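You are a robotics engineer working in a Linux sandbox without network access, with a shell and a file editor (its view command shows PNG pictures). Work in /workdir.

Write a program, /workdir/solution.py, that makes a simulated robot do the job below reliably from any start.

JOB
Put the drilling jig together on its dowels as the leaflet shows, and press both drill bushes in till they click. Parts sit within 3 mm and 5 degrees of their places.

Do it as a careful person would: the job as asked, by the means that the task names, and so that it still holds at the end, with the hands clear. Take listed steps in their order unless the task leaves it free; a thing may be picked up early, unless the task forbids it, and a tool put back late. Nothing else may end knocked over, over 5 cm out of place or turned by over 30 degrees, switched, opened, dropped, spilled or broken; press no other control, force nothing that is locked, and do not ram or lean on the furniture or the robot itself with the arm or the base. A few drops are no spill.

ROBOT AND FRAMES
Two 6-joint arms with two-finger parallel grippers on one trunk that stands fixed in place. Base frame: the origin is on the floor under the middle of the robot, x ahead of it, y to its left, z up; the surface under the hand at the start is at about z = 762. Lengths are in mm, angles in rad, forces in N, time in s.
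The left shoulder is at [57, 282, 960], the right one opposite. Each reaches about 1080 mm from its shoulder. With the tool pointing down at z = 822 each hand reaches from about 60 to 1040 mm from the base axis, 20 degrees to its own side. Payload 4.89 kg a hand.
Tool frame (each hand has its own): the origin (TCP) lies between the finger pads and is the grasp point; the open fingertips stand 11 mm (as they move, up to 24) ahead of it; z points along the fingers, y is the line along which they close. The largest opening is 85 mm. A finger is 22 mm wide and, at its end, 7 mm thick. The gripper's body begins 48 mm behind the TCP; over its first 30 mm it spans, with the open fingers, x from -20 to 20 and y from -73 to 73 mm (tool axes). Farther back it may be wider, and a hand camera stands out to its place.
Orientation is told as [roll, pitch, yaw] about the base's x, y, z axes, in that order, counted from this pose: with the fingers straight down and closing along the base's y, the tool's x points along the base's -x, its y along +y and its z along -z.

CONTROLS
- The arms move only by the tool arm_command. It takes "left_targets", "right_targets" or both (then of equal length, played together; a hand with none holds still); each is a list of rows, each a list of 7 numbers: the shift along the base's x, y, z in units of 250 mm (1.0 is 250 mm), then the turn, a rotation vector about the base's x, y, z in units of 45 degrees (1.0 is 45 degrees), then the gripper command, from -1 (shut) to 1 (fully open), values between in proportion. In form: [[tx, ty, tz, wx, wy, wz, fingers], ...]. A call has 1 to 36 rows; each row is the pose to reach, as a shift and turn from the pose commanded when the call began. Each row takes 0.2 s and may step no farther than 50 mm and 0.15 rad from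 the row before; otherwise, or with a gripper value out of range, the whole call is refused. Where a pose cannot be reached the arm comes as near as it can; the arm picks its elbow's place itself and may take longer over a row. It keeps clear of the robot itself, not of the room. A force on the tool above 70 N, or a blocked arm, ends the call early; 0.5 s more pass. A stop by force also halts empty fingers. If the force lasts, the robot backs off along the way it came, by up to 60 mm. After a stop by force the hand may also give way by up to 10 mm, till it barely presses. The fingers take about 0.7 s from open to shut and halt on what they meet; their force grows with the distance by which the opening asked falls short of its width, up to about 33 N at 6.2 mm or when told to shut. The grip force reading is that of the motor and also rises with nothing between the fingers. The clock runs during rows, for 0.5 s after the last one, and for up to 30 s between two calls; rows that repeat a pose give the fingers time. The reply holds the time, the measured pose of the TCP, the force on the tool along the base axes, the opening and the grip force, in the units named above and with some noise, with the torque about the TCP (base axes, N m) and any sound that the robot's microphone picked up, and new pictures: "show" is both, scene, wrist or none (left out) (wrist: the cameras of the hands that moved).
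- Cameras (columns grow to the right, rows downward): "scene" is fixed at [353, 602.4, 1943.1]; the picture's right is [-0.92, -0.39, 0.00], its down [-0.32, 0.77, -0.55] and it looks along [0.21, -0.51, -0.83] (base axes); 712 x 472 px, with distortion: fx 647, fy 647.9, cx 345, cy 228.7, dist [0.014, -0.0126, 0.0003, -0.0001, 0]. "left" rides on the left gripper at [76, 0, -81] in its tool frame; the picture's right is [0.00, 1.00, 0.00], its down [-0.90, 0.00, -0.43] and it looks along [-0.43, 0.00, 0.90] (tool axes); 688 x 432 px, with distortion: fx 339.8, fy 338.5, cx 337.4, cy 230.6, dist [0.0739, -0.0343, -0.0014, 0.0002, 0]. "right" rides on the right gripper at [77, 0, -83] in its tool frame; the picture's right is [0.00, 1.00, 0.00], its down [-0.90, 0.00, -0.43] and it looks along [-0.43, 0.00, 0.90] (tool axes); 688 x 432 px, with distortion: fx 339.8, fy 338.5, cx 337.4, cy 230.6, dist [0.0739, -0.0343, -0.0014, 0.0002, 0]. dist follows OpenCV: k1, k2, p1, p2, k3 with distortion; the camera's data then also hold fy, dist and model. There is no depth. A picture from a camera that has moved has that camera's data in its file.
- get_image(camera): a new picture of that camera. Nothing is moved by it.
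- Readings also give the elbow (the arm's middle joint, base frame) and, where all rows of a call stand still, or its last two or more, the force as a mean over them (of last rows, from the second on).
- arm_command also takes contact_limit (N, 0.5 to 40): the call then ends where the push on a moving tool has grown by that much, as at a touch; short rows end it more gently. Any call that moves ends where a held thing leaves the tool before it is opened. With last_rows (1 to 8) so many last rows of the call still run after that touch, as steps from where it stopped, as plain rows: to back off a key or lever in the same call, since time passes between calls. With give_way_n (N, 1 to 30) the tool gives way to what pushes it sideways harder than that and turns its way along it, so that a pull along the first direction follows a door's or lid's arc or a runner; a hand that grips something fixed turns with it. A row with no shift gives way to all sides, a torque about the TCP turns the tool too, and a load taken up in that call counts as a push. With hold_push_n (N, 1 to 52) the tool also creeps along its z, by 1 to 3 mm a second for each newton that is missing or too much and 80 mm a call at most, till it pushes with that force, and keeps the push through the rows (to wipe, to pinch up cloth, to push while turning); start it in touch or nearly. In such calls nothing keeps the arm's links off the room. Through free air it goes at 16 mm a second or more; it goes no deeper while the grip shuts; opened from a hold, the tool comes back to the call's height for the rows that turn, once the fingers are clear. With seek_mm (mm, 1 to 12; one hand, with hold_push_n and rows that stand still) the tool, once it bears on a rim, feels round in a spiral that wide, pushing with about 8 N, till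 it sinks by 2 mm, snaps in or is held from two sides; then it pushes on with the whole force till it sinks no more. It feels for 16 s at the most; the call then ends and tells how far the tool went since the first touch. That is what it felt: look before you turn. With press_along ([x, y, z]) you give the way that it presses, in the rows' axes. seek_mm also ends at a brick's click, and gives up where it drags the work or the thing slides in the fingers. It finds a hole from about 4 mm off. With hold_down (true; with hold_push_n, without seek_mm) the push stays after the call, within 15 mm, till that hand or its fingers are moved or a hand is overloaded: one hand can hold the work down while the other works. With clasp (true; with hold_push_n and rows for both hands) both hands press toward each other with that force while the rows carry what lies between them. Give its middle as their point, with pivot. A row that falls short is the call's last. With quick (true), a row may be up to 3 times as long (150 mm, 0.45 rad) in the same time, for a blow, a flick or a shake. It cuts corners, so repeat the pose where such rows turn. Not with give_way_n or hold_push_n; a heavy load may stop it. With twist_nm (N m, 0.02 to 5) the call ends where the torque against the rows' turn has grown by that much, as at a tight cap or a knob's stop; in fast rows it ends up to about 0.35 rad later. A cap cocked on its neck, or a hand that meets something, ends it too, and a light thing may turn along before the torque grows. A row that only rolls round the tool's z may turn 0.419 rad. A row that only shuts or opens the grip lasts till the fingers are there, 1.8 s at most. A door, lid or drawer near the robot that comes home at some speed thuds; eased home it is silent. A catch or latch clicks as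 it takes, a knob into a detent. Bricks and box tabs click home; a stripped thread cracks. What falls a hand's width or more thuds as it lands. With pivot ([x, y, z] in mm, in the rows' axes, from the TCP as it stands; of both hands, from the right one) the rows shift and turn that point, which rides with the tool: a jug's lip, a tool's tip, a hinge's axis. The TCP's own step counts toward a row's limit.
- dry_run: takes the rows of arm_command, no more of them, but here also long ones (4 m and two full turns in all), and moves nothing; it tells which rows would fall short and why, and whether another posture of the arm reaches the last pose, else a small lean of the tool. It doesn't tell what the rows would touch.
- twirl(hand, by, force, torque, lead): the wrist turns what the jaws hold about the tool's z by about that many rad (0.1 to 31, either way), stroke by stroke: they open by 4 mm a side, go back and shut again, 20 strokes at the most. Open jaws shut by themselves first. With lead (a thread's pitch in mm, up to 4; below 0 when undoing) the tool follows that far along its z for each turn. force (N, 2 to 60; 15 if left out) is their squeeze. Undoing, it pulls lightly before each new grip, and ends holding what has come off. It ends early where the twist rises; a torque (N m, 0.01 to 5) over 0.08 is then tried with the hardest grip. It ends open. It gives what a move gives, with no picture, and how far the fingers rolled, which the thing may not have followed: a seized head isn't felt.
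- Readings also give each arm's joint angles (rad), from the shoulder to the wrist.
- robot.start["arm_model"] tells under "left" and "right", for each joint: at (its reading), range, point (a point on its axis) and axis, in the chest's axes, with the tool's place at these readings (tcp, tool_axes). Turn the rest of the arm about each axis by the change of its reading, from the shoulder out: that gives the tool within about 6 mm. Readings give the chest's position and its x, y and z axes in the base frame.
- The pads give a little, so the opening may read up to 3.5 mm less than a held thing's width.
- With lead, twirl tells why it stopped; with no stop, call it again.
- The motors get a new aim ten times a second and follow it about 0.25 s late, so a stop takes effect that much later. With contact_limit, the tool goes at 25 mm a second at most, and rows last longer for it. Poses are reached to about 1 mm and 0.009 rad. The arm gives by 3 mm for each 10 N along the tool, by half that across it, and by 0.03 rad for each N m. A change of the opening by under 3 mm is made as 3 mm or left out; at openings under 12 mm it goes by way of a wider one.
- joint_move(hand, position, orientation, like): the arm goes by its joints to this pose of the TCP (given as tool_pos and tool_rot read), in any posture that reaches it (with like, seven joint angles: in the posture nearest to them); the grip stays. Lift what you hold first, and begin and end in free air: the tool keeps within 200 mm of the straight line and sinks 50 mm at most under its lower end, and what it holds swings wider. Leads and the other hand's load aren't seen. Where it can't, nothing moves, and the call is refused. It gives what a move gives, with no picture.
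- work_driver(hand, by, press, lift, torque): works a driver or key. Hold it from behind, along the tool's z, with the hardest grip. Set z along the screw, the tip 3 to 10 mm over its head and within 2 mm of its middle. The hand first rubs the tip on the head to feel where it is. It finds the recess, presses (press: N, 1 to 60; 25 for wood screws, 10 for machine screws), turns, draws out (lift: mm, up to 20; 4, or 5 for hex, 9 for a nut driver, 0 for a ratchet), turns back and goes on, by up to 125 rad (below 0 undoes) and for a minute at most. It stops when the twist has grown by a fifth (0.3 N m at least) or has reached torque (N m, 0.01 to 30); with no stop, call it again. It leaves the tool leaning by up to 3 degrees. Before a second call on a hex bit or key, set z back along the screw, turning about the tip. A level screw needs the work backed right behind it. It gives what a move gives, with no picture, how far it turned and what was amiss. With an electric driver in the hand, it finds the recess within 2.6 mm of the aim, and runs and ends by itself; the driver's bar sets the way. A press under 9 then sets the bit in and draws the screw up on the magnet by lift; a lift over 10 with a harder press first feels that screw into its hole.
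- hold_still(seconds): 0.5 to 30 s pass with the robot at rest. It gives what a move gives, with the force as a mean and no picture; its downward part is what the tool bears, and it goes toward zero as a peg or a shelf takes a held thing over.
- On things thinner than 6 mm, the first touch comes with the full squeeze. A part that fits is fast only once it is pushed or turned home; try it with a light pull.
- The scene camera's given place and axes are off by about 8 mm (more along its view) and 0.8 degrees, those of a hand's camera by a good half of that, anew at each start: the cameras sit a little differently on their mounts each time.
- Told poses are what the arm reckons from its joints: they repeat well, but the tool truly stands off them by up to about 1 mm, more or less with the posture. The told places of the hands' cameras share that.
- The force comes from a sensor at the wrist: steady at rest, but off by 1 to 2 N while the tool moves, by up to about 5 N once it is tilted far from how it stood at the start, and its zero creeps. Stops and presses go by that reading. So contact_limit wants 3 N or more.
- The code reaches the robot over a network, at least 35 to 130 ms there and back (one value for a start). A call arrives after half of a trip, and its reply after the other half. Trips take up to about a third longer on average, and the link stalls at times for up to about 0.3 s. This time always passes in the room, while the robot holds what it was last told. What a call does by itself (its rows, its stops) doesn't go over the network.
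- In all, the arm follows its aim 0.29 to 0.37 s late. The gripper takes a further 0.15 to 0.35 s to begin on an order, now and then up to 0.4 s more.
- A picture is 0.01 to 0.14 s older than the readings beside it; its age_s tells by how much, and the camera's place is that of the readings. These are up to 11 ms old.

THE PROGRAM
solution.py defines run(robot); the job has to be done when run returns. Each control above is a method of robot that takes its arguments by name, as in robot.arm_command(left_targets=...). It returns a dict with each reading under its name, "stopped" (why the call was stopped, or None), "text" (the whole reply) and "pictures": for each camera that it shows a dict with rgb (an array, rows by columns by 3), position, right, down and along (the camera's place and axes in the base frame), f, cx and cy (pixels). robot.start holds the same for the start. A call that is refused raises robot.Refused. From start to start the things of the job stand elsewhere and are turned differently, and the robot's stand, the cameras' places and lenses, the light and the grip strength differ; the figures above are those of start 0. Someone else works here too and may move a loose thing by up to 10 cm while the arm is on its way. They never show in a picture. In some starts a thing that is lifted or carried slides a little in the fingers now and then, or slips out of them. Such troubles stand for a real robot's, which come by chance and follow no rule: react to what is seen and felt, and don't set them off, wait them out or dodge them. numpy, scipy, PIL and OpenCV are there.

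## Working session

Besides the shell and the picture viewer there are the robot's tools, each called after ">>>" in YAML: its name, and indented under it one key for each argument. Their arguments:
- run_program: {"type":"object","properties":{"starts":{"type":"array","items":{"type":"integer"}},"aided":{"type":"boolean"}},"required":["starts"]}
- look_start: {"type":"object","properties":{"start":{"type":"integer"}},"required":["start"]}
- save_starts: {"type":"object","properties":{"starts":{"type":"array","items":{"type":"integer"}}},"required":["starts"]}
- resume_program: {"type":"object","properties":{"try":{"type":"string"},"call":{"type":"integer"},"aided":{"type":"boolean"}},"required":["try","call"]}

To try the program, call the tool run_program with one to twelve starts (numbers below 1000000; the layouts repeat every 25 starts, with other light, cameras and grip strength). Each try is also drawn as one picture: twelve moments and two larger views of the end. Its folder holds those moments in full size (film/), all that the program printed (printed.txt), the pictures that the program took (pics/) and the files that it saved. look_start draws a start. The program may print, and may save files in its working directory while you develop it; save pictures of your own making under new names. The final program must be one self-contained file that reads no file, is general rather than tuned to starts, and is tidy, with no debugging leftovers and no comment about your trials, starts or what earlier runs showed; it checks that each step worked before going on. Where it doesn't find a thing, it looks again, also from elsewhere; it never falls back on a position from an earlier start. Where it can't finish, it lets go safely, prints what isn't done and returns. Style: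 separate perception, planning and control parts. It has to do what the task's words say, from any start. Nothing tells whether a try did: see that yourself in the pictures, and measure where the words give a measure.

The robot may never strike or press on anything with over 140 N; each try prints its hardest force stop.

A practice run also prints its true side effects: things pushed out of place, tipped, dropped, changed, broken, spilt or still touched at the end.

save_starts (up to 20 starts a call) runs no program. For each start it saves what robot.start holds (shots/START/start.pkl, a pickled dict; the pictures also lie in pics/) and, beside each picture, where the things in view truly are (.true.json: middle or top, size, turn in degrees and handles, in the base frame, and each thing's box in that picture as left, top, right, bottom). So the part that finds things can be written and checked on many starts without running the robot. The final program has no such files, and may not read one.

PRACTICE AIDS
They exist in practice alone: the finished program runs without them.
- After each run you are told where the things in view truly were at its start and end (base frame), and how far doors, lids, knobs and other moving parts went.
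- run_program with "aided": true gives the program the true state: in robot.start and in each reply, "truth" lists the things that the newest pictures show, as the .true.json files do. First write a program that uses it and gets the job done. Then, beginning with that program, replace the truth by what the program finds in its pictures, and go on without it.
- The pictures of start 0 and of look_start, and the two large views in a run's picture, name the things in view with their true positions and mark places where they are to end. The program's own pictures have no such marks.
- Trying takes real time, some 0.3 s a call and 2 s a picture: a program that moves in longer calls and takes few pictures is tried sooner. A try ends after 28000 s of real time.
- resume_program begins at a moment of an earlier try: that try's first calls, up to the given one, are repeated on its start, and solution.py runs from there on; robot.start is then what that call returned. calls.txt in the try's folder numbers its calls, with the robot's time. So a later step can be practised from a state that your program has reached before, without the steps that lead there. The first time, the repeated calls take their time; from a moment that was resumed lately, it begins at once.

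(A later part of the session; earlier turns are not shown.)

```bash
cd /workdir; cat dev/p16_bench.py dev/p20_view.py dev/p22_calib.py dev/p24_board.py
```

```text
@dataclass(eq=False)
class Part:
    kind: Kind
    place: np.ndarray = None  # None while it isn't known, or a hand holds it
    step: int = None          # the step of the leaflet in which it was put into the jig


class Bench:
    """What is known of the things on the bench, in the work frame: the jig's frame as it was first found."""

    def __init__(self):
        self.base = np.eye(4)
        self.parts = [Part(kind) for kind in PARTS]
        self.failed = []  # for each grasp that failed: the part's middle, the tool's pose, and whether nothing was there

    def placed(self, without=None):
        return [part for part in self.parts if part is not without and part.place is not None]

    def blocks(self, without=None):
        return ([block.moved(self.base) for block in ON_BOARD] + ROUND_BOARD
                + [block for part in self.placed(without) for block in part.kind.shape.at(part.place)])

    def edge_points(self, without=None):
        """Points along the edges of the known things."""
        floors = [rectangle_edges(pocket - 8 * Z, (34.8, 60.8), HOLLOW, 3) for pocket in POCKETS]
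        slots = [round_edge(slot * (1, 1, 0) - 4 * Z, 12, 1, HOLLOW) for slot in DOWEL_SLOTS]
        return np.vstack([carry(self.base, edges[:, :3]) for edges in (BASE.edges, *floors, *slots)]
                         + [carry(part.place, part.kind.shape.edges[:, :3]) for part in self.placed(without)]
                         + [block.skin(3) if block.round else carry(block.place, box_edges(2 * block.half, 3)[:, :3])
                            for block in self.blocks(without)])

    def terrain(self, without=None):
        return Terrain(self.blocks(without))

    def goal(self, step):
        return self.base @ STEPS[step][1]

    def loose(self, kind=None):
        """The parts, or those of one kind, that aren't in the jig yet."""
        return [part for part in self.parts if part.step is None and kind in (None, part.kind)]

    def known(self, kind=None):
        """Those of the loose parts whose place is known."""
        return [part for part in self.loose(kind) if part.place is not None]

    def missing(self):
        return [part for part in self.parts if part.place is None]

    def failures_at(self, place):
        return sum(np.linalg.norm(middle - place[:3, 3]) < 8 for middle, _, _ in self.failed)

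    def proved_empty(self, place):
        """Whether the fingers have closed on nothing at a place, and more than once."""
        return sum(empty and np.linalg.norm(middle - place[:3, 3]) < 8 for middle, _, empty in self.failed) > 1

    def open_steps(self):
        return sorted(set(range(len(STEPS))) - {part.step for part in self.parts})

    def jig(self):
        """The shape of the base with all that has been put onto it."""
        shape = BASE
        for part in self.parts:
            if part.step is not None:
                shape = shape.joined(part.kind.shape, inverse(self.base) @ part.place)
        return shape

    def entry(self, step):
        """The goal of a step, moved to where the dowels' tops or the bridge's holes that take the part truly are."""
        kind, goal = STEPS[step][0], self.goal(step)
        fitted = [(part, self.goal(part.step)) for part in self.parts if part.step is not None]
        for part, due in fitted:
            if kind is BUSH and part.kind is BRIDGE:
                return nearest_equal(BRIDGE, part.place, due) @ inverse(due) @ goal
        tops = np.array([[carry(place, 30 * Z) for place in (nearest_equal(DOWEL, part.place, due), due)] for part, due in fitted
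                         if part.kind is DOWEL and kind.shape.at(goal)[0].distance(due[:3, 3] + 18 * Z) < 3])
        return steered(goal, tops[:, 1], tops[:, 0]) if len(tops) == 2 else goal

    def free_slots(self, kind):
        """The poses in which a part of the kind can stand in a rack."""
        slots = [self.base @ pose(slot) for slot in {DOWEL: DOWEL_SLOTS, BUSH: BUSH_SLOTS}.get(kind, [])]
        return [slot for slot in slots if self.has_room(kind, slot)]

    def next_seats(self, kind):
        """The poses in which a part of the kind can stand at the next step's place, be it home or not."""
        return [shifted(self.goal(step), Z * rise) for step in self.open_steps()[:1] if STEPS[step][0] is kind
                for rise in np.arange(0, kind.depth, 3)]

    def has_room(self, kind, place):
        """Whether a part could be there without being inside another loose one, or one of its kind."""
        inside = carry(place, kind.core)
        return all(block.distance(inside).min() > 0 for other in self.placed() for block in other.kind.shape.at(other.place)
                   if other.step is None or other.kind is kind)

    def seated(self, step):
        """The part that stands in a step's place and only needs to be pressed home; None if there's none."""
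        kind, goal = STEPS[step][0], self.goal(step)
        for part in self.known(kind):
            off = offset(nearest_equal(kind, goal, part.place), part.place)
            if kind is DOWEL:  # it may lean in its hole
                off[:2] -= np.cross(off[3:], Z)[:2] * (off[2] + 14)
            if np.hypot(*off[:2]) < 3.5 and abs(off[2]) < kind.depth - 1 and np.linalg.norm(off[3:]) < rad(16):
                return part
        return None

    def move_base(self, base):
        """Takes a new pose of the base; what lies on the board has gone along with it."""
        change = base @ inverse(self.base)
        for part in self.placed():
            if ON_BOARD[0].moved(self.base).distance(part.place[:3, 3] * (1, 1, 0) + BOARD_LEVEL * Z) < 1:
                part.place = change @ part.place
        self.base = base
# ======================================================================================
# Perception: pictures and the fitting of shapes to them
# ======================================================================================

FINE = 16  # levels and heights that are kept as whole numbers are counted in parts of this size


def told_place(picture):
    """The camera's pose as the robot tells it."""
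    axes = np.column_stack([picture["right"], picture["down"], picture["along"]])
    return pose(picture["position"], Rotation.from_matrix(axes).as_matrix())


class View:
    """A picture, with the poses of its camera and of the tool that carries the camera."""

    def __init__(self, picture, mount, tool=None, gap=None, cast=(0.0, 0.0)):
        self.raw = picture["rgb"]
        self.focal = np.array([picture["f"], picture.get("fy", picture["f"])])
        self.centre = np.array([picture["cx"], picture["cy"]])
        self.lens = np.array(picture.get("dist", np.zeros(5)), float)
        self.size = np.array(self.raw.shape[1::-1])
        self.tool = np.eye(4) if tool is None else tool
        self.gap, self.cast = gap, cast
        self.fingers = [] if gap is None else [block.moved(self.tool) for block in finger_blocks(gap)]
        self.set_mount(mount)

    @property
    def rgb(self):
        return cv2.GaussianBlur(np.float32(self.raw), (0, 0), 0.7)

    def set_mount(self, mount):
        self.place = self.tool @ mount
        self.eye = self.place[:3, 3]

    def in_tool_frame(self):
        view, back = copy.copy(self), inverse(self.tool)
        view.tool, view.fingers = np.eye(4), [block.moved(back) for block in self.fingers]
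        view.set_mount(back @ self.place)
        return view

    def project(self, points):
        """The pixels of points; those behind or far beside the camera land outside the picture."""
        return self.pixels_of((points - self.eye) @ self.place[:3, :3])

    def pixels_of(self, local):
        depth = np.maximum(local[..., 2], 1e-3)
        x, y = (np.clip(local[..., i] / depth, -1.25, 1.25) for i in (0, 1))
        k1, k2, p1, p2, k3, fx, fy, cx, cy = np.r_[self.lens, self.focal, self.centre].tolist()
        square = x * x + y * y
        bent = np.minimum(square, 1.7)
        scale = 1 + bent * (k1 + bent * (k2 + bent * k3)) + 2 * (p1 * y + p2 * x)
        return np.stack([(x * scale + p2 * square) * fx + cx, (y * scale + p1 * square) * fy + cy], -1)

    def rays(self, pixels):
        flat = (np.reshape(pixels, (-1, 1, 2)) - self.centre) / self.focal
        flat = cv2.undistortPoints(flat, np.eye(3), self.lens).reshape(-1, 2)
        return np.column_stack([flat, np.ones(len(flat))]) @ self.place[:3, :3].T

    def on_level(self, pixels, height):
        """Where the pixels' rays meet a level plane."""
        rays = self.rays(pixels)
        return self.eye + rays * (height - self.eye[2]) / np.minimum(rays[:, 2:], -0.05)

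    def within(self, pixels, margin=3):
        return ((pixels > margin) & (pixels < self.size - 1 - margin)).all(-1)

    def shows(self, points, others=()):
        """Which points lie in the picture with neither the fingers nor other blocks before them."""
        return (self.within(self.project(points)) & ~hidden(self.eye, points, self.fingers[:2], 0.6)
                & ~hidden(self.eye, points, self.fingers[2:], 2.0) & ~hidden(self.eye, points, others, 0.3))

    def open_view(self):
        """Where the picture isn't covered by the fingers; its rim doesn't count."""
        mask = np.zeros(self.raw.shape[:2], np.uint8)
        mask[3:-3, 3:-3] = 1
        for block in self.fingers:
            cv2.fillConvexPoly(mask, cv2.convexHull(self.project(block.skin(15)).astype(np.int32)), 0)
        return cv2.erode(mask, np.ones((7, 7), np.uint8)).astype(bool)

    def index(self, pixels):
        """Indices into the picture's arrays; what lies outside comes onto the rim."""
        return tuple(np.clip(pixels[..., i] + 0.5, 0, int(self.size[i]) - 1).astype(np.intp) for i in (1, 0))

    def colours(self):
        """Each pixel's colour in the terms of Kind.colour."""
        levels = np.log(cv2.blur(self.rgb, (3, 3)) + 4)
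        return np.float16(levels[..., ::2] - levels[..., 1:2] - np.float32(self.cast))

    def vivid(self):
        """The picture with its colours strengthened, so that a change of colour counts for more than a shadow."""
        return np.int16(cv2.transform(self.rgb, FINE * (2.4 * np.eye(3) - 1.4 / 3)))

    def edge_maps(self):
        """For edges that run in each of eight directions, how clearly one lies near each pixel, from 0 to 255."""
        across, down = (cv2.Sobel(self.vivid, cv2.CV_32F, i, 1 - i, scale=0.25 / FINE) for i in (1, 0))
        xx, xy, yy = (cv2.blur((a * b).sum(2), (3, 3)) for a, b in ((across, across), (across, down), (down, down)))
        floor = 3 + 0.05 * np.linalg.norm(np.float32(self.vivid), axis=2) / FINE
        steps = [np.sqrt(np.maximum(xx * s * s - 2 * xy * s * c + yy * c * c, 0))
                 for s, c in ((float(np.sin(a)), float(np.cos(a))) for a in np.arange(8) * np.pi / 8)]
        clear = [np.maximum(step - 1.6 * steps[k - 4], 0) for k, step in enumerate(steps)]
        return np.uint8([cv2.GaussianBlur(cv2.dilate(255 * c / (c + floor), np.ones((3, 3))), (0, 0), 1.0) for c in clear])


def sample(image, pixels):
    """The image's values at pixels (n, m, 2)."""
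    return cv2.remap(image, pixels.astype(np.float32), None, cv2.INTER_LINEAR, borderMode=cv2.BORDER_REPLICATE)


@dataclass
class Matches:
    """Points on a shape's edges, and how far across them the picture's edges lie."""

    points: np.ndarray    # in the shape's frame
    tangents: np.ndarray
    slopes: np.ndarray    # pixels across the edge per mm, in the camera's frame
    shifts: np.ndarray    # pixels
    strength: np.ndarray  # 0 to 1
    kinds: np.ndarray

    def errors(self, in_camera):
        return (self.slopes * carry(in_camera, self.points)).sum(1) - self.shifts


def match_edges(view, place, points, tangents, kinds, reach):
    """Looks across each edge point, up to reach pixels away, for a step in the picture's colour."""
    if not len(points):
        return Matches(points, tangents, points, kinds, kinds, kinds)
    where, along = carry(place, points), tangents @ place[:3, :3].T
    outward = unit(np.cross(along, view.eye - where))
    pixels = view.project(where)
    forward = unit(view.project(where + 0.1 * along) - pixels)
    normal = np.column_stack([-forward[:, 1], forward[:, 0]])
    rate = ((view.project(where + 0.1 * outward) - pixels) * normal).sum(1) / 0.1
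    normal *= np.sign(rate)[:, None]

    steps = np.arange(-reach - 1.5, reach + 1.6, 0.5)
    profile = np.mean([sample(view.vivid, (pixels + k * forward)[:, None] + normal[:, None] * steps[:, None])
                       for k in (-1, 0, 1)], axis=0) / FINE
    change = profile[:, 4:] - profile[:, :-4]
    size = np.linalg.norm(change, axis=2)
    size[(kinds == HOLLOW)[:, None] & (change.sum(2) < 0)] = 0
    before, here, after = size[:, :-2], size[:, 1:-1], size[:, 2:]
    steps = steps[3:-3]
    contrast = here / (12 + 0.18 * np.linalg.norm(profile[:, 3:-3], axis=2))
    merit = np.where((here >= before) & (here > after), np.sqrt(contrast), 0) * np.exp(-0.5 * (steps / reach) ** 2)
    best = np.arange(len(points)), merit.argmax(1)
    fine = 0.25 * (before - after)[best] / ((before - 2 * here + after)[best] - 1e-6)
    strength = np.where(merit[best] > 0, np.clip(contrast[best] * 1.3 - 0.15, 0, 1), 0)
    slopes = (outward * np.abs(rate)[:, None]) @ view.place[:3, :3]
    return Matches(points, tangents, slopes, steps[best[1]] + np.clip(fine, -0.5, 0.5), strength, kinds)


def match_shape(view, shape, place, reach, others=()):
    points, tangents, kinds = shape.seen_from(carry(inverse(place), view.eye))
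    shown = view.shows(carry(place, points), others)
    return match_edges(view, place, points[shown], tangents[shown], kinds[shown], reach)


@dataclass
class Belief:
    """A pose with its uncertainty: three shifts and three turns."""

    place: np.ndarray
    spread: tuple


@dataclass
class Fit:
    place: np.ndarray
    support: float  # the share of the edges in view that the pictures bear out
    whole: float    # the same, but low unless the sides and each of the two ends are borne out
    count: int      # edge points in view


def fit_shape(views, shape, belief, reaches=(6, 4, 2.5, 2), others=()):
    """Moves a shape till its edges lie on those of the pictures."""
    place = belief.place.copy()
    if not views:
        return Fit(place, 0.0, 0.0, 0)
    stiffness = np.diag(1 / np.array(belief.spread))

    def strain():
        return stiffness @ np.r_[place[:3, 3] - belief.place[:3, 3], turn_of(place[:3, :3] @ belief.place[:3, :3].T)]

    for reach in reaches:
        found = [match_shape(view, shape, place, reach, others) for view in views]
        points, tangents, shifts, strength, kinds = (np.concatenate([getattr(m, name) for m in found])
                                                     for name in ("points", "tangents", "shifts", "strength", "kinds"))
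        if len(points) < 6:
            return Fit(place, 0.0, 0.0, len(points))
        slopes = np.vstack([m.slopes @ view.place[:3, :3].T for m, view in zip(found, views)])
        eyes = np.repeat([view.eye for view in views], [len(m.points) for m in found], axis=0)
        for tolerance in (reach / 2, reach / 3, reach / 4):
            arms = points @ place[:3, :3].T
            errors = (slopes * (arms + place[:3, 3] - eyes)).sum(1) - shifts
            weights = strength / (1 + (errors / tolerance) ** 2) ** 2
            jacobian = np.hstack([slopes, np.cross(arms, slopes)])
            step = -np.linalg.solve(jacobian.T @ (jacobian * weights[:, None]) + stiffness.T @ stiffness,
                                    jacobian.T @ (weights * errors) + stiffness.T @ strain())
            place = pose(place[:3, 3] + step[:3], turn(step[3:]) @ place[:3, :3])
    long = shape.blocks[0].half.argmax()
    groups = np.where(np.abs(tangents[:, long]) > 0.8, 0, 1 + (points[:, long] > 0))
    weights = np.where(kinds == CREASE, 0.4, 1)
    borne, shown = (np.bincount(groups, w, 3) for w in (weights * np.sqrt(strength) * np.exp(-0.5 * errors**2), weights))
    return Fit(place, borne.sum() / shown.sum(), np.cbrt(np.prod((borne + 1.2) / (shown + 3))), len(points))


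# ======================================================================================
# Perception: the base, and how the cameras sit on the hands
# ======================================================================================


def dark_spots(view):
    """The middles of small dark spots on bright ground."""
    grey = view.rgb.mean(2)
    ground = cv2.morphologyEx(grey, cv2.MORPH_CLOSE, np.ones((33, 33), np.uint8))
    _, labels, stats, middles = cv2.connectedComponentsWithStats((grey < 0.7 * ground).astype(np.uint8))
    width, height, area = stats[:, 2:].T
    bright = sample(ground, middles[None])[0] > 0.65 * np.percentile(grey, 98)
    return middles[(area > 15) & (area < 900) & (area > 0.55 * width * height) & bright
                   & (np.maximum(width, height) < 2.5 * np.minimum(width, height))]


def find_base(view, level):
    """The base's pose, from the pattern of its holes in one picture; None if it doesn't show."""
    pixels = dark_spots(view)
    if len(pixels) < 4:
        return None
    spots = view.on_level(pixels, level) @ [1, 1j, 0]
    holes = HOLES @ [1, 1j, 0]
    guesses = {}
    for (a, b), (i, j) in itertools.product(itertools.combinations(range(len(holes)), 2),
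                                            itertools.permutations(range(len(spots)), 2)):
        factor = (spots[j] - spots[i]) / (holes[b] - holes[a])
        if 0.75 < abs(factor) < 1.3:
            origin = spots[i] - factor * holes[a]
            apart = np.abs((origin + factor * holes)[:, None] - spots)
            pairs = tuple(np.where(apart.min(1) < 4, apart.argmin(1), -1))
            if sum(k >= 0 for k in pairs) >= 4:
                middle = view.eye + (np.array([origin.real, origin.imag, level]) - view.eye) / abs(factor)
                guesses[pairs] = pose(middle, turn(Z * np.angle(factor)))
    fits = [fit_shape([view], BASE, Belief(guess, (9, 9, 9, 0.03, 0.03, 0.05))) for guess in guesses.values()]
    best = max(fits, key=lambda fit: fit.support, default=None)
    return best.place if best and best.support > 0.55 else None


def calibrate(views, bases, mount):
    """How the camera and the gripper truly sit in the told tool frame, and the base's pose.

    bases holds the base's pose as each view shows it with the camera at the told mount.
    """
    seen = [inverse(view.place) @ base for view, base in zip(views, bases)]
    base, gripper = pose(bases[0][:3, 3], turn(Z * turn_of(bases[0][:3, :3])[2])), np.eye(4)
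    arm_error = np.array([0.3, 0.3, 0.3, 0.0012, 0.0012, 0.0012])
    gripper_error = np.array([0.6, 0.6, 0.4, 0.002, 0.002, 0.002])
    scale = np.array([1, 1, 1, 0.005, 0.005, 0.005])

    def disagreement(x):
        return np.concatenate([offset(nudged(base, x[6:]), view.tool @ nudged(mount, x[:6]) @ t) / scale
                               for view, t in zip(views, seen)] + [x[:6] / scale / 30, x[9:11] / 0.002])

    x = least_squares(disagreement, np.zeros(12), x_scale=np.tile(scale, 2)).x
    mount, base = nudged(mount, x[:6]), nudged(base, x[6:])
    for reach in (8, 4, 2):
        of_base, of_fingers = [], []
        for view, t in zip(views, seen):
            view.set_mount(mount)
            of_base.append(match_shape(view, BASE, view.place @ t, 2))
            edges = finger_edges(view.gap)
            of_fingers.append(match_edges(view, view.tool @ gripper, edges[:, :3], edges[:, 3:6], edges[:, 12], reach))

        def errors(x):
            camera, fingers = nudged(mount, x[:6]), nudged(gripper, x[12:18])
            rows = [x[9:11] / 0.002, offset(np.eye(4), fingers) / gripper_error]
            for view, slip, on_base, on_fingers in zip(views, x[18:].reshape(-1, 6), of_base, of_fingers):
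                in_camera = inverse(nudged(view.tool, slip) @ camera) @ nudged(base, x[6:12])
                rows += [softened(on_base.errors(in_camera), 0.5) * on_base.strength, slip / arm_error,
                         softened(on_fingers.errors(inverse(camera) @ fingers), reach / 4) * on_fingers.strength]
            return np.concatenate(rows)

        x = least_squares(errors, np.zeros(18 + 6 * len(views)), x_scale=np.tile(scale, 3 + len(views)), max_nfev=12).x
        mount, base, gripper = nudged(mount, x[:6]), nudged(base, x[6:12]), nudged(gripper, x[12:18])
    return mount, gripper, base


def softened(errors, tolerance):
    """Errors whose squares grow only slowly beyond the tolerance."""
    return np.sign(errors) * tolerance * np.sqrt(np.log1p((errors / tolerance) ** 2))




def find_board(views):
    """The rough pose of the jig's frame, from the green of the board under it; None if too little shows."""
    level, cell = BENCH_HEIGHT - BENCH_LEVEL + BOARD_LEVEL, 8
    points = np.stack(np.broadcast_arrays(np.arange(200, 1300, cell)[:, None], np.arange(-700, 700, cell), level), -1)
    green = np.zeros(points.shape[:2], bool)
    for view in views:
        pixels = view.project(points)
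        r, g, b = np.moveaxis(sample(cv2.blur(view.rgb, (3, 3)), pixels), -1, 0)
        green |= view.within(pixels) & (g > 0.97 * r) & (g > 1.15 * b) & (g * g > 1.3 * r * b) & (g > 25)
    green = cv2.morphologyEx(green.astype(np.uint8), cv2.MORPH_OPEN, np.ones((3, 3), np.uint8))
    _, labels = cv2.connectedComponents(cv2.dilate(green, np.ones((9, 9), np.uint8)))
    areas = np.bincount(labels[green > 0], minlength=1) * cell**2
    if areas.max() < 25000:
        return None
    spots = points[(labels == areas.argmax()) & (green > 0), :2].astype(np.float32)
    middle, (width, length), angle = cv2.minAreaRect(spots)
    axes = turn(Z * rad((angle + 90 * (width > length) + 90) % 180 - 90))
    return pose(np.r_[middle, BENCH_HEIGHT - BENCH_LEVEL] - axes @ (ON_BOARD[0].place[:3, 3] * X), axes)
```

```bash
cd /workdir; cat dev/p26_find.py dev/p30_kin.py dev/p32_room.py
```

```text
# ======================================================================================
# Perception: finding the parts
# ======================================================================================


@dataclass
class Sighting:
    place: np.ndarray
    support: float  # 0 to 1: how well the edges in view bear it out; enough for a part that is known to be there
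    merit: float    # 0 to 1: how well its whole outline and its colour do


def colour_cast(views):
    """The colour that the green board has in a camera's pictures."""
    grid = np.array(list(itertools.product(range(-105, 180, 10), range(-300, 300, 10), [BOARD_LEVEL + 1])))
    colours = np.vstack([view.colours[view.index(view.project(grid[view.shows(grid, ON_BOARD)]))] for view in views], dtype=float)
    return np.median(colours[colours[:, 0] < np.median(colours[:, 0]) + 0.1], axis=0)


def likeness(view, kind, index):
    """How much the picture's pixels look like the kind, from 0 to 1."""
    return 1 / (1 + (((view.colours[index] - np.float32(kind.colour)) / np.float32(kind.variance)) ** 2).sum(-1) ** 2 / 4)


def colour_votes(view, kind, places):
    """For each pose, how many points inside the part have its colour, and how many are in view."""
    in_camera = np.float32(inverse(view.place) @ places)
    index = view.index(view.pixels_of(carry_all(in_camera, np.float32(kind.core))))
    shown = view.open_view[index]
    return (likeness(view, kind, index) * shown).sum(1), shown.sum(1)


def edge_votes(view, kind, places, count=45):
    """For each pose, how many points on the part's edges lie on edges of the picture, and how many are in view."""
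    in_camera = np.float32(inverse(view.place) @ places)
    axes, middle = in_camera[:, :3, :3].transpose(0, 2, 1), in_camera[:, None, :3, 3]
    rows = np.float32(kind.shape.edges[::len(kind.shape.edges) // count | 1])
    points, tangents = rows[:, :3] @ axes + middle, rows[:, 3:6] @ axes
    eyes = -(middle @ in_camera[:, :3, :3])[:, 0]
    facing = np.any([eyes @ n.T > (n * rows[:, :3]).sum(1) for n in (rows[:, 6:9], rows[:, 9:12])], axis=0)
    if kind.round:
        for block in kind.shape.blocks:
            heights = block.place[2, 3] + np.linspace(-0.8, 0.8, int(block.half[2] / 2.5))[:, None] * block.half[2]
            core = middle + heights * axes[:, 2:]
            aside = unit(np.cross(axes[:, 2:], core)) * block.half[0]
            points = np.concatenate([points, core + aside, core - aside], axis=1)
        added = points.shape[1] - len(rows)
        tangents = np.concatenate([tangents, axes[:, 2:].repeat(added, 1)], axis=1)
        facing = np.concatenate([facing, np.ones((len(places), added), bool)], axis=1)
    way = tangents[..., :2] * points[..., 2:] - points[..., :2] * tangents[..., 2:]
    direction = np.rint(np.arctan2(way[..., 1], way[..., 0]) * 8 / np.pi).astype(np.intp) % 8
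    index = view.index(view.pixels_of(points))
    shown = facing & view.open_view[index]
    return (view.edge_maps[(direction, *index)] * shown).sum(1) / 255, shown.sum(1)


def share(votes, views, kind, places, doubt):
    """The share of votes over all views; doubt is so many votes against, for poses that hardly show."""
    yes, count = np.zeros((2, len(places)))
    for view in views:
        for near in batches(np.flatnonzero(view.within(view.project(places[:, :3, 3]), -20)), 2000):
            found = votes(view, kind, places[near])
            yes[near] += found[0]
            count[near] += found[1]
    return yes / (count + doubt)


def likely_spots(views, kind, terrain, known_edges, middle, reach):
    """Spots of a grid where the pictures have the kind's colour, and edges near by that no known thing explains."""
    spacing = 2.5 if kind.round else 4.0
    low, high = np.maximum(middle[:2] - reach, SEARCHED[0]), np.minimum(middle[:2] + reach, SEARCHED[1])
    spots = np.stack(np.meshgrid(*(np.arange(a, b, spacing) for a, b in zip(low, high)), [0.0]), -1).reshape(-1, 3)
    spots[:, 2] = terrain.height(spots)
    spots = spots[np.min([block.distance(spots + 7 * Z) for block in ROUND_BOARD], axis=0) > 10]
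    yes, count = np.zeros((2, len(spots)))
    for view in views:
        scale = view.focal[0] / (view.eye[2] - BOARD_LEVEL)

        def widened(image, radius):
            return cv2.dilate(image, np.ones((int(radius * scale) * 2 + 1,) * 2, np.uint8))

        explained = np.uint8(~view.open_view)
        explained[view.index(view.project(known_edges))] = 1
        strange = cv2.blur(view.edge_maps.max(0) * (1 - widened(explained, 4.5)), (7, 7))
        colour = likeness(view, kind, ...)
        index = view.index(view.project(spots + 7 * Z))
        yes += view.open_view[index] * (widened(strange, 6 if kind.round else 20)[index] > 63) * widened(colour, 2.5)[index]
        count += view.open_view[index]
    return spots[yes > np.maximum(0.6 * count, 0.5)]


def resting_places(kind, terrain, spots):
    """The poses in which the kind can rest with its middle over the spots: flat, or leaning on what is next to it."""
    angles, radii = np.linspace(0, 2 * np.pi, 24, endpoint=False), np.arange(1.0, kind.radius, 2)
    ways = np.column_stack([np.cos(angles), np.sin(angles), 0 * angles])
    rises = terrain.height(spots[:, None, None] + radii[:, None, None] * ways) - spots[:, 2:, None]
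    nearest = (rises > 3).any(2).argmax(1)
    rises = rises[np.arange(len(spots)), nearest]
    away = -unit((rises > 3) @ ways)[:, None]
    step = np.where(rises > 3, rises, np.inf).min(1)[:, None]
    apart = np.where(np.isfinite(step), radii[nearest, None], np.inf)
    places = []
    for rest in kind.rests:
        standing = kind.round and abs(rest[2, 2]) > 0.99
        span = np.pi if kind.reversible else 2 * np.pi
        yaws = [0] if standing else np.linspace(0, span, int(span * max(kind.radius, 16) / 5), endpoint=False)
        axes = np.array([turn(Z * yaw) @ rest for yaw in yaws])
        lift = -(kind.skin @ rest[2]).min()
        extent = (np.abs(away[:, 0] @ axes) @ np.abs(kind.skin).max(0)).T
        leaning = (apart < extent - 3) & (kind is not BUSH)
        angle = foot = np.zeros(leaning.shape)
        for _ in range(5):
            foot = (np.where(leaning, apart, 0) - lift * np.sin(angle)) / np.cos(angle)
            angle = np.where(leaning, np.arcsin(np.clip(step / np.maximum(foot + extent, 1), 0, 0.85)), 0)
        tipped = Rotation.from_rotvec((np.cross(Z, away) * angle[..., None]).reshape(-1, 3)).as_matrix()
        found = np.tile(np.eye(4), (*angle.shape, 1, 1))
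        found[..., :3, :3] = tipped.reshape(*angle.shape, 3, 3) @ axes
        found[..., :3, 3] = spots[:, None]
        found[..., 2, 3] += np.where(leaning, step, 0) - foot * np.sin(angle) + lift * np.cos(angle)
        places.append(found[(angle < 1) & (foot > -4)])
    return np.concatenate(places)


def sighting(views, kind, place, others, spread=3.0, level=False):
    """Refines a pose in which the part is thought to rest, and tells how well the pictures bear it out."""
    views = [view for view in views if view.shows(carry(place, kind.core), others).mean() > 0.25]
    if not views:
        return Sighting(place, 0.0, 0.0)

    def fitted(near, rise, tip):
        belief = Belief(near, (spread, spread, rise, tip, tip, spread / max(kind.radius, 20)))
        return fit_shape(views, kind.shape, belief, others=others)

    def better(fit, other):
        return other if other.whole > fit.whole + 0.02 else fit

    fit = fitted(place, 0.5, 0.01)
    if len(views) > 1 and not level:
        fit = better(fit, fitted(place, 3, 0.15))
    along = fit.place[:3, 2 if kind.round else 0]
    if kind.radius > 25 and abs(along[2]) < 0.7 and fit.support > 0.25:  # its sides don't tell where its ends are
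        slides = np.arange(-0.4, 0.4, 1.5 / kind.radius) * kind.radius
        places = np.array([shifted(fit.place, along * slide) for slide in slides])
        best = share(functools.partial(edge_votes, count=400), views, kind, places, 25).argmax()
        if abs(slides[best]) > 2:
            fit = better(fit, fitted(places[best], 0.5, 0.01))
    inside = carry(fit.place, kind.core)
    votes = np.concatenate([likeness(view, kind, view.index(view.project(inside[view.shows(inside, others)])))
                            for view in views])
    return Sighting(fit.place, fit.support * fit.count / (fit.count + 10), fit.whole * min(1, votes.sum() / (len(votes) + 1) / 0.7))


def promising_places(views, bench, part, middle, reach):
    """A few distinct poses of the part, within reach of a point, that the pictures roughly agree with."""
    kind, terrain = part.kind, bench.terrain(part)
    spots = likely_spots(views, kind, terrain, bench.edge_points(part), middle, reach)
    if not len(spots):
        return []
    found = []
    for some in batches(spots, 400):
        places = resting_places(kind, terrain, some)
        colour = np.minimum(share(colour_votes, views, kind, places, 2), 0.7) / 0.7
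        found.append((np.float32(places[colour > 0.3]), colour[colour > 0.3]))
    places, colour = map(np.concatenate, zip(*found))
    best = np.flatnonzero(colour > 0.6 * colour.max(initial=0))
    score = colour[best] * share(functools.partial(edge_votes, count=14), views, kind, places[best], 8)
    best = best[np.argsort(-score)[:8000]]
    places, score = places[best], colour[best] * share(edge_votes, views, kind, places[best], 25)
    chosen = []
    while len(chosen) < 9 and score.max(initial=0) > 0.08:
        chosen.append(np.float64(places[score.argmax()]))
        apart = np.linalg.norm(places[:, :3, 3] - chosen[-1][:3, 3], axis=1)
        alike = (places[:, :3, 2] @ chosen[-1][:3, 2] > 0.7) if kind is BUSH else True
        score[(apart < max(kind.radius / 3, 9)) & alike] = 0
        score[apart < kind.radius] *= 0.85
    return chosen


def find_seated(views, bench, part):
    """Sightings of the part in the racks and in the jig."""
    others = bench.blocks(part)
    return ([sighting(views, part.kind, slot, others, 1.0, level=True) for slot in bench.free_slots(part.kind)]
            + [sighting(views, part.kind, seat, others, 1.5) for seat in bench.next_seats(part.kind)])


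def find_resting(views, bench, part, middle, reach):
    """Sightings of the part as it lies on or leans against things within reach of a point."""
    others = bench.blocks(part)
    return [sighting(views, part.kind, place, others) for place in promising_places(views, bench, part, middle, reach)]


def fit_jig(views, bench, others):
    """The jig's fit, near to where it was or else wherever it has been moved."""
    jig = Kind("jig", bench.jig())
    fit = fit_shape(views, jig.shape, Belief(bench.base, (0.6, 0.6, 0.2, 0.0005, 0.0005, 0.003)), (6, 3, 2), others)
    if fit.support > 0.55 or fit.count < 100:
        return fit
    shifts = np.array(list(itertools.product(np.arange(-110, 111, 4), np.arange(-110, 111, 4), [0])))
    places = np.concatenate([shifted(np.repeat([nudged(bench.base, np.r_[0, 0, 0, Z * rad(yaw)])], len(shifts), 0), shifts)
                             for yaw in range(-20, 21, 2)])
    best = np.argsort(-share(edge_votes, views, jig, places, 25))[:2000]
    best = best[np.argsort(-share(functools.partial(edge_votes, count=400), views, jig, places[best], 100))[:8]]
    fits = [fit_shape(views, jig.shape, Belief(place, (4, 4, 0.2, 0.0005, 0.0005, 0.03)), others=others) for place in places[best]]
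    return max([fit] + [other for other in fits if other.support > fit.support + 0.15], key=lambda fit: fit.support)


def fit_held(views, kind, held, sinking):
    """Where a part is in the tool's frame. It may have turned between the pads since it was held so, and slid down.

    sinking is the way down, in the tool's frame, as the part was taken up.
    """
    ways = unit(np.array([sinking, -views[0].tool[2, :3]]) * (1, 0, 1))
    views = [view.in_tool_frame() for view in views]
    stayed = fit_shape(views, kind.shape, Belief(held, (0.5, 0.15, 0.8, 0.003, 0.015, 0.003)))
    shaken = fit_shape(views, kind.shape, Belief(held, (1.2, 0.15, 1.2, 0.003, 0.015 if kind.round else 0.035, 0.003)))
    stayed = shaken if shaken.support > stayed.support + 0.05 else stayed
    if stayed.support > 0.8:
        return stayed
    slides = np.array([way * length + np.cross(way, Y) * aside for way in ways
                       for length in np.arange(0, 21, 1.25) for aside in (-1.5, 0, 1.5)])
    pivot = pose(Z * (tip_ahead(views[0].gap) - 8))
    turned = [pivot @ pose(rotation=turn(Y * angle)) @ inverse(pivot) @ held for angle in np.linspace(-0.5, 0.5, 29)]
    places = np.concatenate([shifted(np.repeat([a], len(slides), 0), slides) for a in turned])
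    cores = carry_all(places, kind.core)
    score = share(edge_votes, views, kind, places, 12) - np.linalg.norm(cores - carry(held, kind.core), axis=2).mean(1) / 400
    fits = []
    for _ in range(6):
        best = score.argmax()
        fits.append(fit_shape(views, kind.shape, Belief(places[best], (1, 0.15, 1.2, 0.003, 0.025, 0.003)), (4, 2.5, 2)))
        score[np.linalg.norm(cores - cores[best], axis=2).max(1) < 3] = 0

    def weight(fit):
        return fit.support * min(1, fit.count / (0.9 * stayed.count + 1)) - 0.4 * np.linalg.norm(offset(held, fit.place)[3:])

    slid = max(fits, key=weight)
    return slid if weight(slid) > stayed.support + 0.1 else stayed


def squared_in_fingers(kind, held, closing):
    """A part's pose in the tool's frame once the pads have centred it and turned the given axis of it along their line."""
    axis = held[:3, :3] @ closing
    if kind.round and not closing[2]:
        axis = unit(Y - held[:3, 2] * held[1, 2])
    axes = turn(np.cross(axis, Y) * np.sign(axis[1])) @ held[:3, :3]
    return pose(held[:3, 3] * (1, 0, 1), axes)
# ======================================================================================
# Planning: the arms' reach, the room to move in, and ways through it
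# ======================================================================================


class Kinematics:
    """One arm's joints and links. The right arm is reckoned as it is, the left as its mirror image."""

    def __init__(self, start, side):
        model = start["arm_model"][side]
        points, axes = np.array(model["point"]), np.array(model["axis"])
        self.mirror = np.array([1.0, 1.0 if side == "right" else -1.0, 1.0])
        self.root = points[0] + start["chest position"]
        across = axes[1]

        def length(a, b):
            return np.linalg.norm(np.cross(b - a, across))

        self.upper, self.fore = length(points[1], points[3]), length(points[3], points[4])
        self.aside = abs((points[5] - points[0]) @ across)
        self.wrist = abs((points[6] - points[5]) @ axes[5])
        self.hand = abs((model["tcp"] - points[5]) @ axes[6])
        self.origin = np.eye(4)  # the work frame's pose, as this arm reckons it

    @property
    def shoulder(self):
        return carry(inverse(self.origin), self.root)

    def parked(self, other=False):
        """The pose in which this hand, or the other one, waits out of the way."""
        place = self.root + np.array([390, -50, 110]) * self.mirror
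        return inverse(self.origin) @ pose(place * (1, -1 if other else 1, 1), DOWN)

    def joints(self, tools):
        """The elbow-up joint angles for tool poses (n, 4, 4); NaN where out of reach."""
        tools = self.origin @ np.reshape(tools, (-1, 4, 4))
        x_axis, z_axis = tools[:, :3, 0] * self.mirror, tools[:, :3, 2] * self.mirror
        wrist = (tools[:, :3, 3] - self.root) * self.mirror - self.hand * z_axis
        with np.errstate(invalid="ignore"):
            pan = np.arctan2(wrist[:, 1], wrist[:, 0]) - np.arcsin(self.aside / np.hypot(*wrist[:, :2].T))
            ahead = np.column_stack([np.cos(pan), np.sin(pan), 0 * pan])
            across = np.cross(Z, ahead)
            swing = np.arccos(np.clip((z_axis * across).sum(1), -1, 1))
            pitch = np.arctan2(-(z_axis * ahead).sum(1), -z_axis[:, 2])
            link = ahead * np.cos(pitch)[:, None] - Z * np.sin(pitch)[:, None]
            roll = np.arctan2((np.cross(-link, x_axis) * z_axis).sum(1), -(link * x_axis).sum(1))
            end = wrist - self.wrist * link
            out, up = (end * ahead).sum(1), end[:, 2]
            elbow = np.arccos((out**2 + up**2 - self.upper**2 - self.fore**2) / (2 * self.upper * self.fore))
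        lift = np.arctan2(out, up) - np.arctan2(self.fore * np.sin(elbow), self.upper + self.fore * np.cos(elbow))
        return np.column_stack([pan, lift, elbow, lift + elbow - pitch, swing, roll])

    def chain(self, joints):
        """The tool poses and the points (n, 4, 3) of elbow, forearm's end and the two wrist joints."""
        pan, lift, elbow, bend, swing, roll = (q[:, None] for q in np.reshape(joints, (-1, 6)).T)
        ahead = X * np.cos(pan) + Y * np.sin(pan)
        across = np.cross(Z, ahead)
        pitch = lift + elbow - bend
        link = ahead * np.cos(pitch) - Z * np.sin(pitch)
        z_axis = across * np.cos(swing) - (ahead * np.sin(pitch) + Z * np.cos(pitch)) * np.sin(swing)
        x_axis = -link * np.cos(roll) - np.cross(z_axis, link) * np.sin(roll)
        knee = self.upper * (ahead * np.sin(lift) + Z * np.cos(lift))
        end = knee + self.fore * (ahead * np.sin(lift + elbow) + Z * np.cos(lift + elbow))
        first = end + self.aside * across
        second = first + self.wrist * link
        points = np.stack([knee, end, first, second], axis=1) * self.mirror + self.root
        x_axis, z_axis = x_axis * self.mirror, z_axis * self.mirror
        tools = np.tile(np.eye(4), (len(points), 1, 1))
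        tools[:, :3] = np.stack([x_axis, np.cross(z_axis, x_axis), z_axis, points[:, 3] + self.hand * z_axis], axis=2)
        back = inverse(self.origin)
        return back @ tools, carry(back, points)

    @staticmethod
    def slack(joints):
        """How far the joints are from a stop or a stretched or folded posture; below 0 where they can't go."""
        pan, lift, elbow, bend, swing, roll = np.moveaxis(joints, -1, 0)
        pitch = lift + elbow - bend
        room = [elbow - 0.22, 2.55 - elbow, rad(168) - np.abs(roll), rad(62) - np.abs(swing - np.pi / 2),
                pitch + rad(95), rad(62) - pitch, lift + 0.6, rad(100) - np.abs(pan)]
        return np.nan_to_num(np.min(room, axis=0), nan=-1.0)


class Terrain:
    """The heights of the things on the bench. Whatever is above them may rise freely."""

    LOW, CELLS, CELL = np.array([-640.0, -760.0]), np.array([880, 1216]), 1.25

    def __init__(self, blocks):
        heights = np.full(self.CELLS, BENCH_LEVEL, np.float32)
        for block in blocks:
            reach = np.abs(block.place[:2, :3]) @ block.half
            first, last = self.cells(block.place[:2, 3] - reach), self.cells(block.place[:2, 3] + reach) + 1
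            xs, ys = (self.LOW[i] + np.arange(first[i], last[i]) * self.CELL for i in (0, 1))
            patch = heights[first[0]:last[0], first[1]:last[1]]
            if not block.round and np.abs(block.place[:3, :3].diagonal()).min() > 0.99995:
                np.maximum(patch, block.place[2, 3] + block.half[2], out=patch)
            else:
                sky = np.stack(np.broadcast_arrays(xs[:, None], ys, 1000.0), -1)
                np.maximum(patch, 1000 - block.entry(sky, -Z), out=patch)
        self.maps = {0: np.int16(np.rint(heights * FINE))}

    def cells(self, places):
        return np.clip((places - self.LOW) / self.CELL + 0.5, 0, self.CELLS - 1).astype(int)

    def height(self, points, margin=0.0):
        """The greatest height within the margin round each point."""
        count = int(round(margin / self.CELL))
        if count not in self.maps:
            form = cv2.MORPH_ELLIPSE if 1 < count < 10 else cv2.MORPH_RECT
            self.maps[count] = cv2.dilate(self.maps[0], cv2.getStructuringElement(form, (2 * count + 1,) * 2))
        cells = self.cells(points[..., :2])
        return self.maps[count][cells[..., 0], cells[..., 1]] / FINE

    def room(self, places, points, margin):
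        """For each pose, how high the points that it carries stay above the things."""
        where = carry_all(places, points)
        return (where[..., 2] - self.height(where, margin)).min(1)


@functools.cache
def hand_points(gap):
    """Points all over the fingers' ends, and all over the rest of the hand."""
    fingers = finger_blocks(gap)
    ends = np.vstack([block.skin(4.5) for block in fingers[:2]] + [block.skin(8) for block in fingers[2:4]])
    ends = ends[ends[:, 2] > tip_ahead(gap) - 33]
    corner = (np.abs(ends[:, 0]) > 10) & (ends[:, 2] > tip_ahead(gap) - 1)
    ends[corner, 0] *= 9.5 / 11
    ends[corner, 2] -= 1.5
    rest = [block.skin(15) for block in fingers[4:]] + [block.skin(20) for block in HAND_BODY]
    return ends, np.vstack(rest)


def hand_fits(terrain, tools, gap, spare=0.0):
    """Where the hand keeps clear of the things, with that much to spare."""
    ends, rest = hand_points(round(gap))
    fits = terrain.room(tools, ends, 1.2 + spare) > 0.8 + spare / 3
    fits[fits] = terrain.room(tools[fits], rest, 6 + spare) > 3 + spare
    return fits


def arm_fits(terrain, kinematics, joints):
    """Where the joints are usable and the arm's links keep clear of the things and of the other arm."""
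    fits = kinematics.slack(joints) > 0
    tools, links = kinematics.chain(joints[fits])
    ahead = np.concatenate([links[:, 2:], tools[:, None, :3, 3]], axis=1)
    caps = links[:, 1:] - 25 * unit(ahead - links[:, 1:])  # the wrist's housings stand out behind their joints
    points = np.concatenate([links[:, :-1] * share + links[:, 1:] * (1 - share) for share in (0, 0.33, 0.67)] + [caps], axis=1)
    apart = np.linalg.norm((points - kinematics.parked(other=True)[:3, 3])[..., :2], axis=-1)
    fits[fits] = ((points[..., 2] - terrain.height(points, 60) > 72) & (apart > 260)).all(1)
    return fits


FLOOR_OF_WAYS = 14.0  # above a part that lies on the board, wherever it may have been moved
# How far back and up a hand may go before it swings over.
EXITS = [(0, 0), (0, 30), (0, 60), (25, 60), (50, 20), (60, 110), (110, 40), (0, 150), (130, 150), (220, 80), (0, 260), (220, 260)]


def straight_leg(a, b):
    step = offset(a, b)
    count = int(max(np.linalg.norm(step[:3]) / 12, np.linalg.norm(step[3:]) / 0.06)) + 2
    return np.array([blend(a, b, share) for share in np.linspace(0, 1, count)])


def plan_way(terrain, kinematics, start, end, gap, load=None):
    """Legs of tool poses from start to end that keep clear of the things; None if there are none.

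    The hand draws back and up as far as needed, swings over by its joints and comes down again.
    load holds points of the carried thing, in the tool's frame.
    """
    load = Z[None] * tip_ahead(gap) if load is None else load

    def free(tools, spare):
        joints = kinematics.joints(tools)
        return (arm_fits(terrain, kinematics, joints).all() and np.abs(np.diff(joints, axis=0)).max() < 0.6
                and hand_fits(terrain, tools, gap, spare).all()
                and terrain.room(tools, load, 2 + spare).min() > spare * (1 + np.ptp(load) / 250)
                and (spare == 0 or carry_all(tools, load)[..., 2].min() > FLOOR_OF_WAYS))

    def exits(tool):
        backs = unit(np.array([-X, kinematics.shoulder - tool[:3, 3], -tool[:3, 2] - X / 10]) * (1, 1, 0))
        ways = np.unique([Z * up + back * length for back in backs for length, up in EXITS], axis=0)
        legs = [straight_leg(tool, shifted(tool, way)) for way in ways]
        return [leg for leg in legs if free(leg[-1:].repeat(2, 0), 12) and free(leg[min(2, len(leg) - 1):].repeat(2, 0), 0)]

    def length(legs):
        return sum(np.linalg.norm(leg[-1, :3, 3] - leg[0, :3, 3]) for leg in legs)

    def swing(a, b):
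        first, last = kinematics.joints([a, b])
        count = int(max(np.abs(last - first).max() / 0.08, np.linalg.norm(a[:3, 3] - b[:3, 3]) / 15)) + 2
        return kinematics.chain(np.linspace(first, last, count))[0]

    if kinematics.slack(kinematics.joints([start, end])).min() > 0:
        direct = swing(start, end)
        if free(direct, 12):
            return [direct]
    pairs = sorted(itertools.product(exits(start), exits(end)), key=length)
    for out, back in pairs[:60] + pairs[60::len(pairs) // 150 + 1]:
        over = swing(out[-1], back[-1])
        if free(over, 12):
            return [leg for leg in (out, over, back[::-1]) if leg is over or length([leg]) > 1]
    return None


def plan_view(terrain, kinematics, mount, target, distance, yaw=0.0, lean=0.0):
    """A tool pose, near to the wished yaw and lean, from which the camera looks at the target; None if there's none."""
    outward = unit((target - kinematics.shoulder) * (1, 1, 0))
    sight = carry(mount, unit(np.array([0, -0.1, 1])) * distance)
    changes = sorted(itertools.product(range(0, 50, 8), (0, 15, -15, 35, -35, 60, -60)), key=lambda c: c[0] + abs(c[1]) / 2)
    axes = [turn(np.cross(outward, Z) * rad(tilt)) @ tool_axes(yaw + rad(twist), lean) for tilt, twist in changes]
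    tools = np.array([pose(target - a @ sight, a) for a in axes])
    joints = kinematics.joints(tools)
    fits = arm_fits(terrain, kinematics, joints) & hand_fits(terrain, tools, OPEN, 20) & (kinematics.slack(joints) > 0.1)
    return tools[fits.argmax()] if fits.any() else None
```

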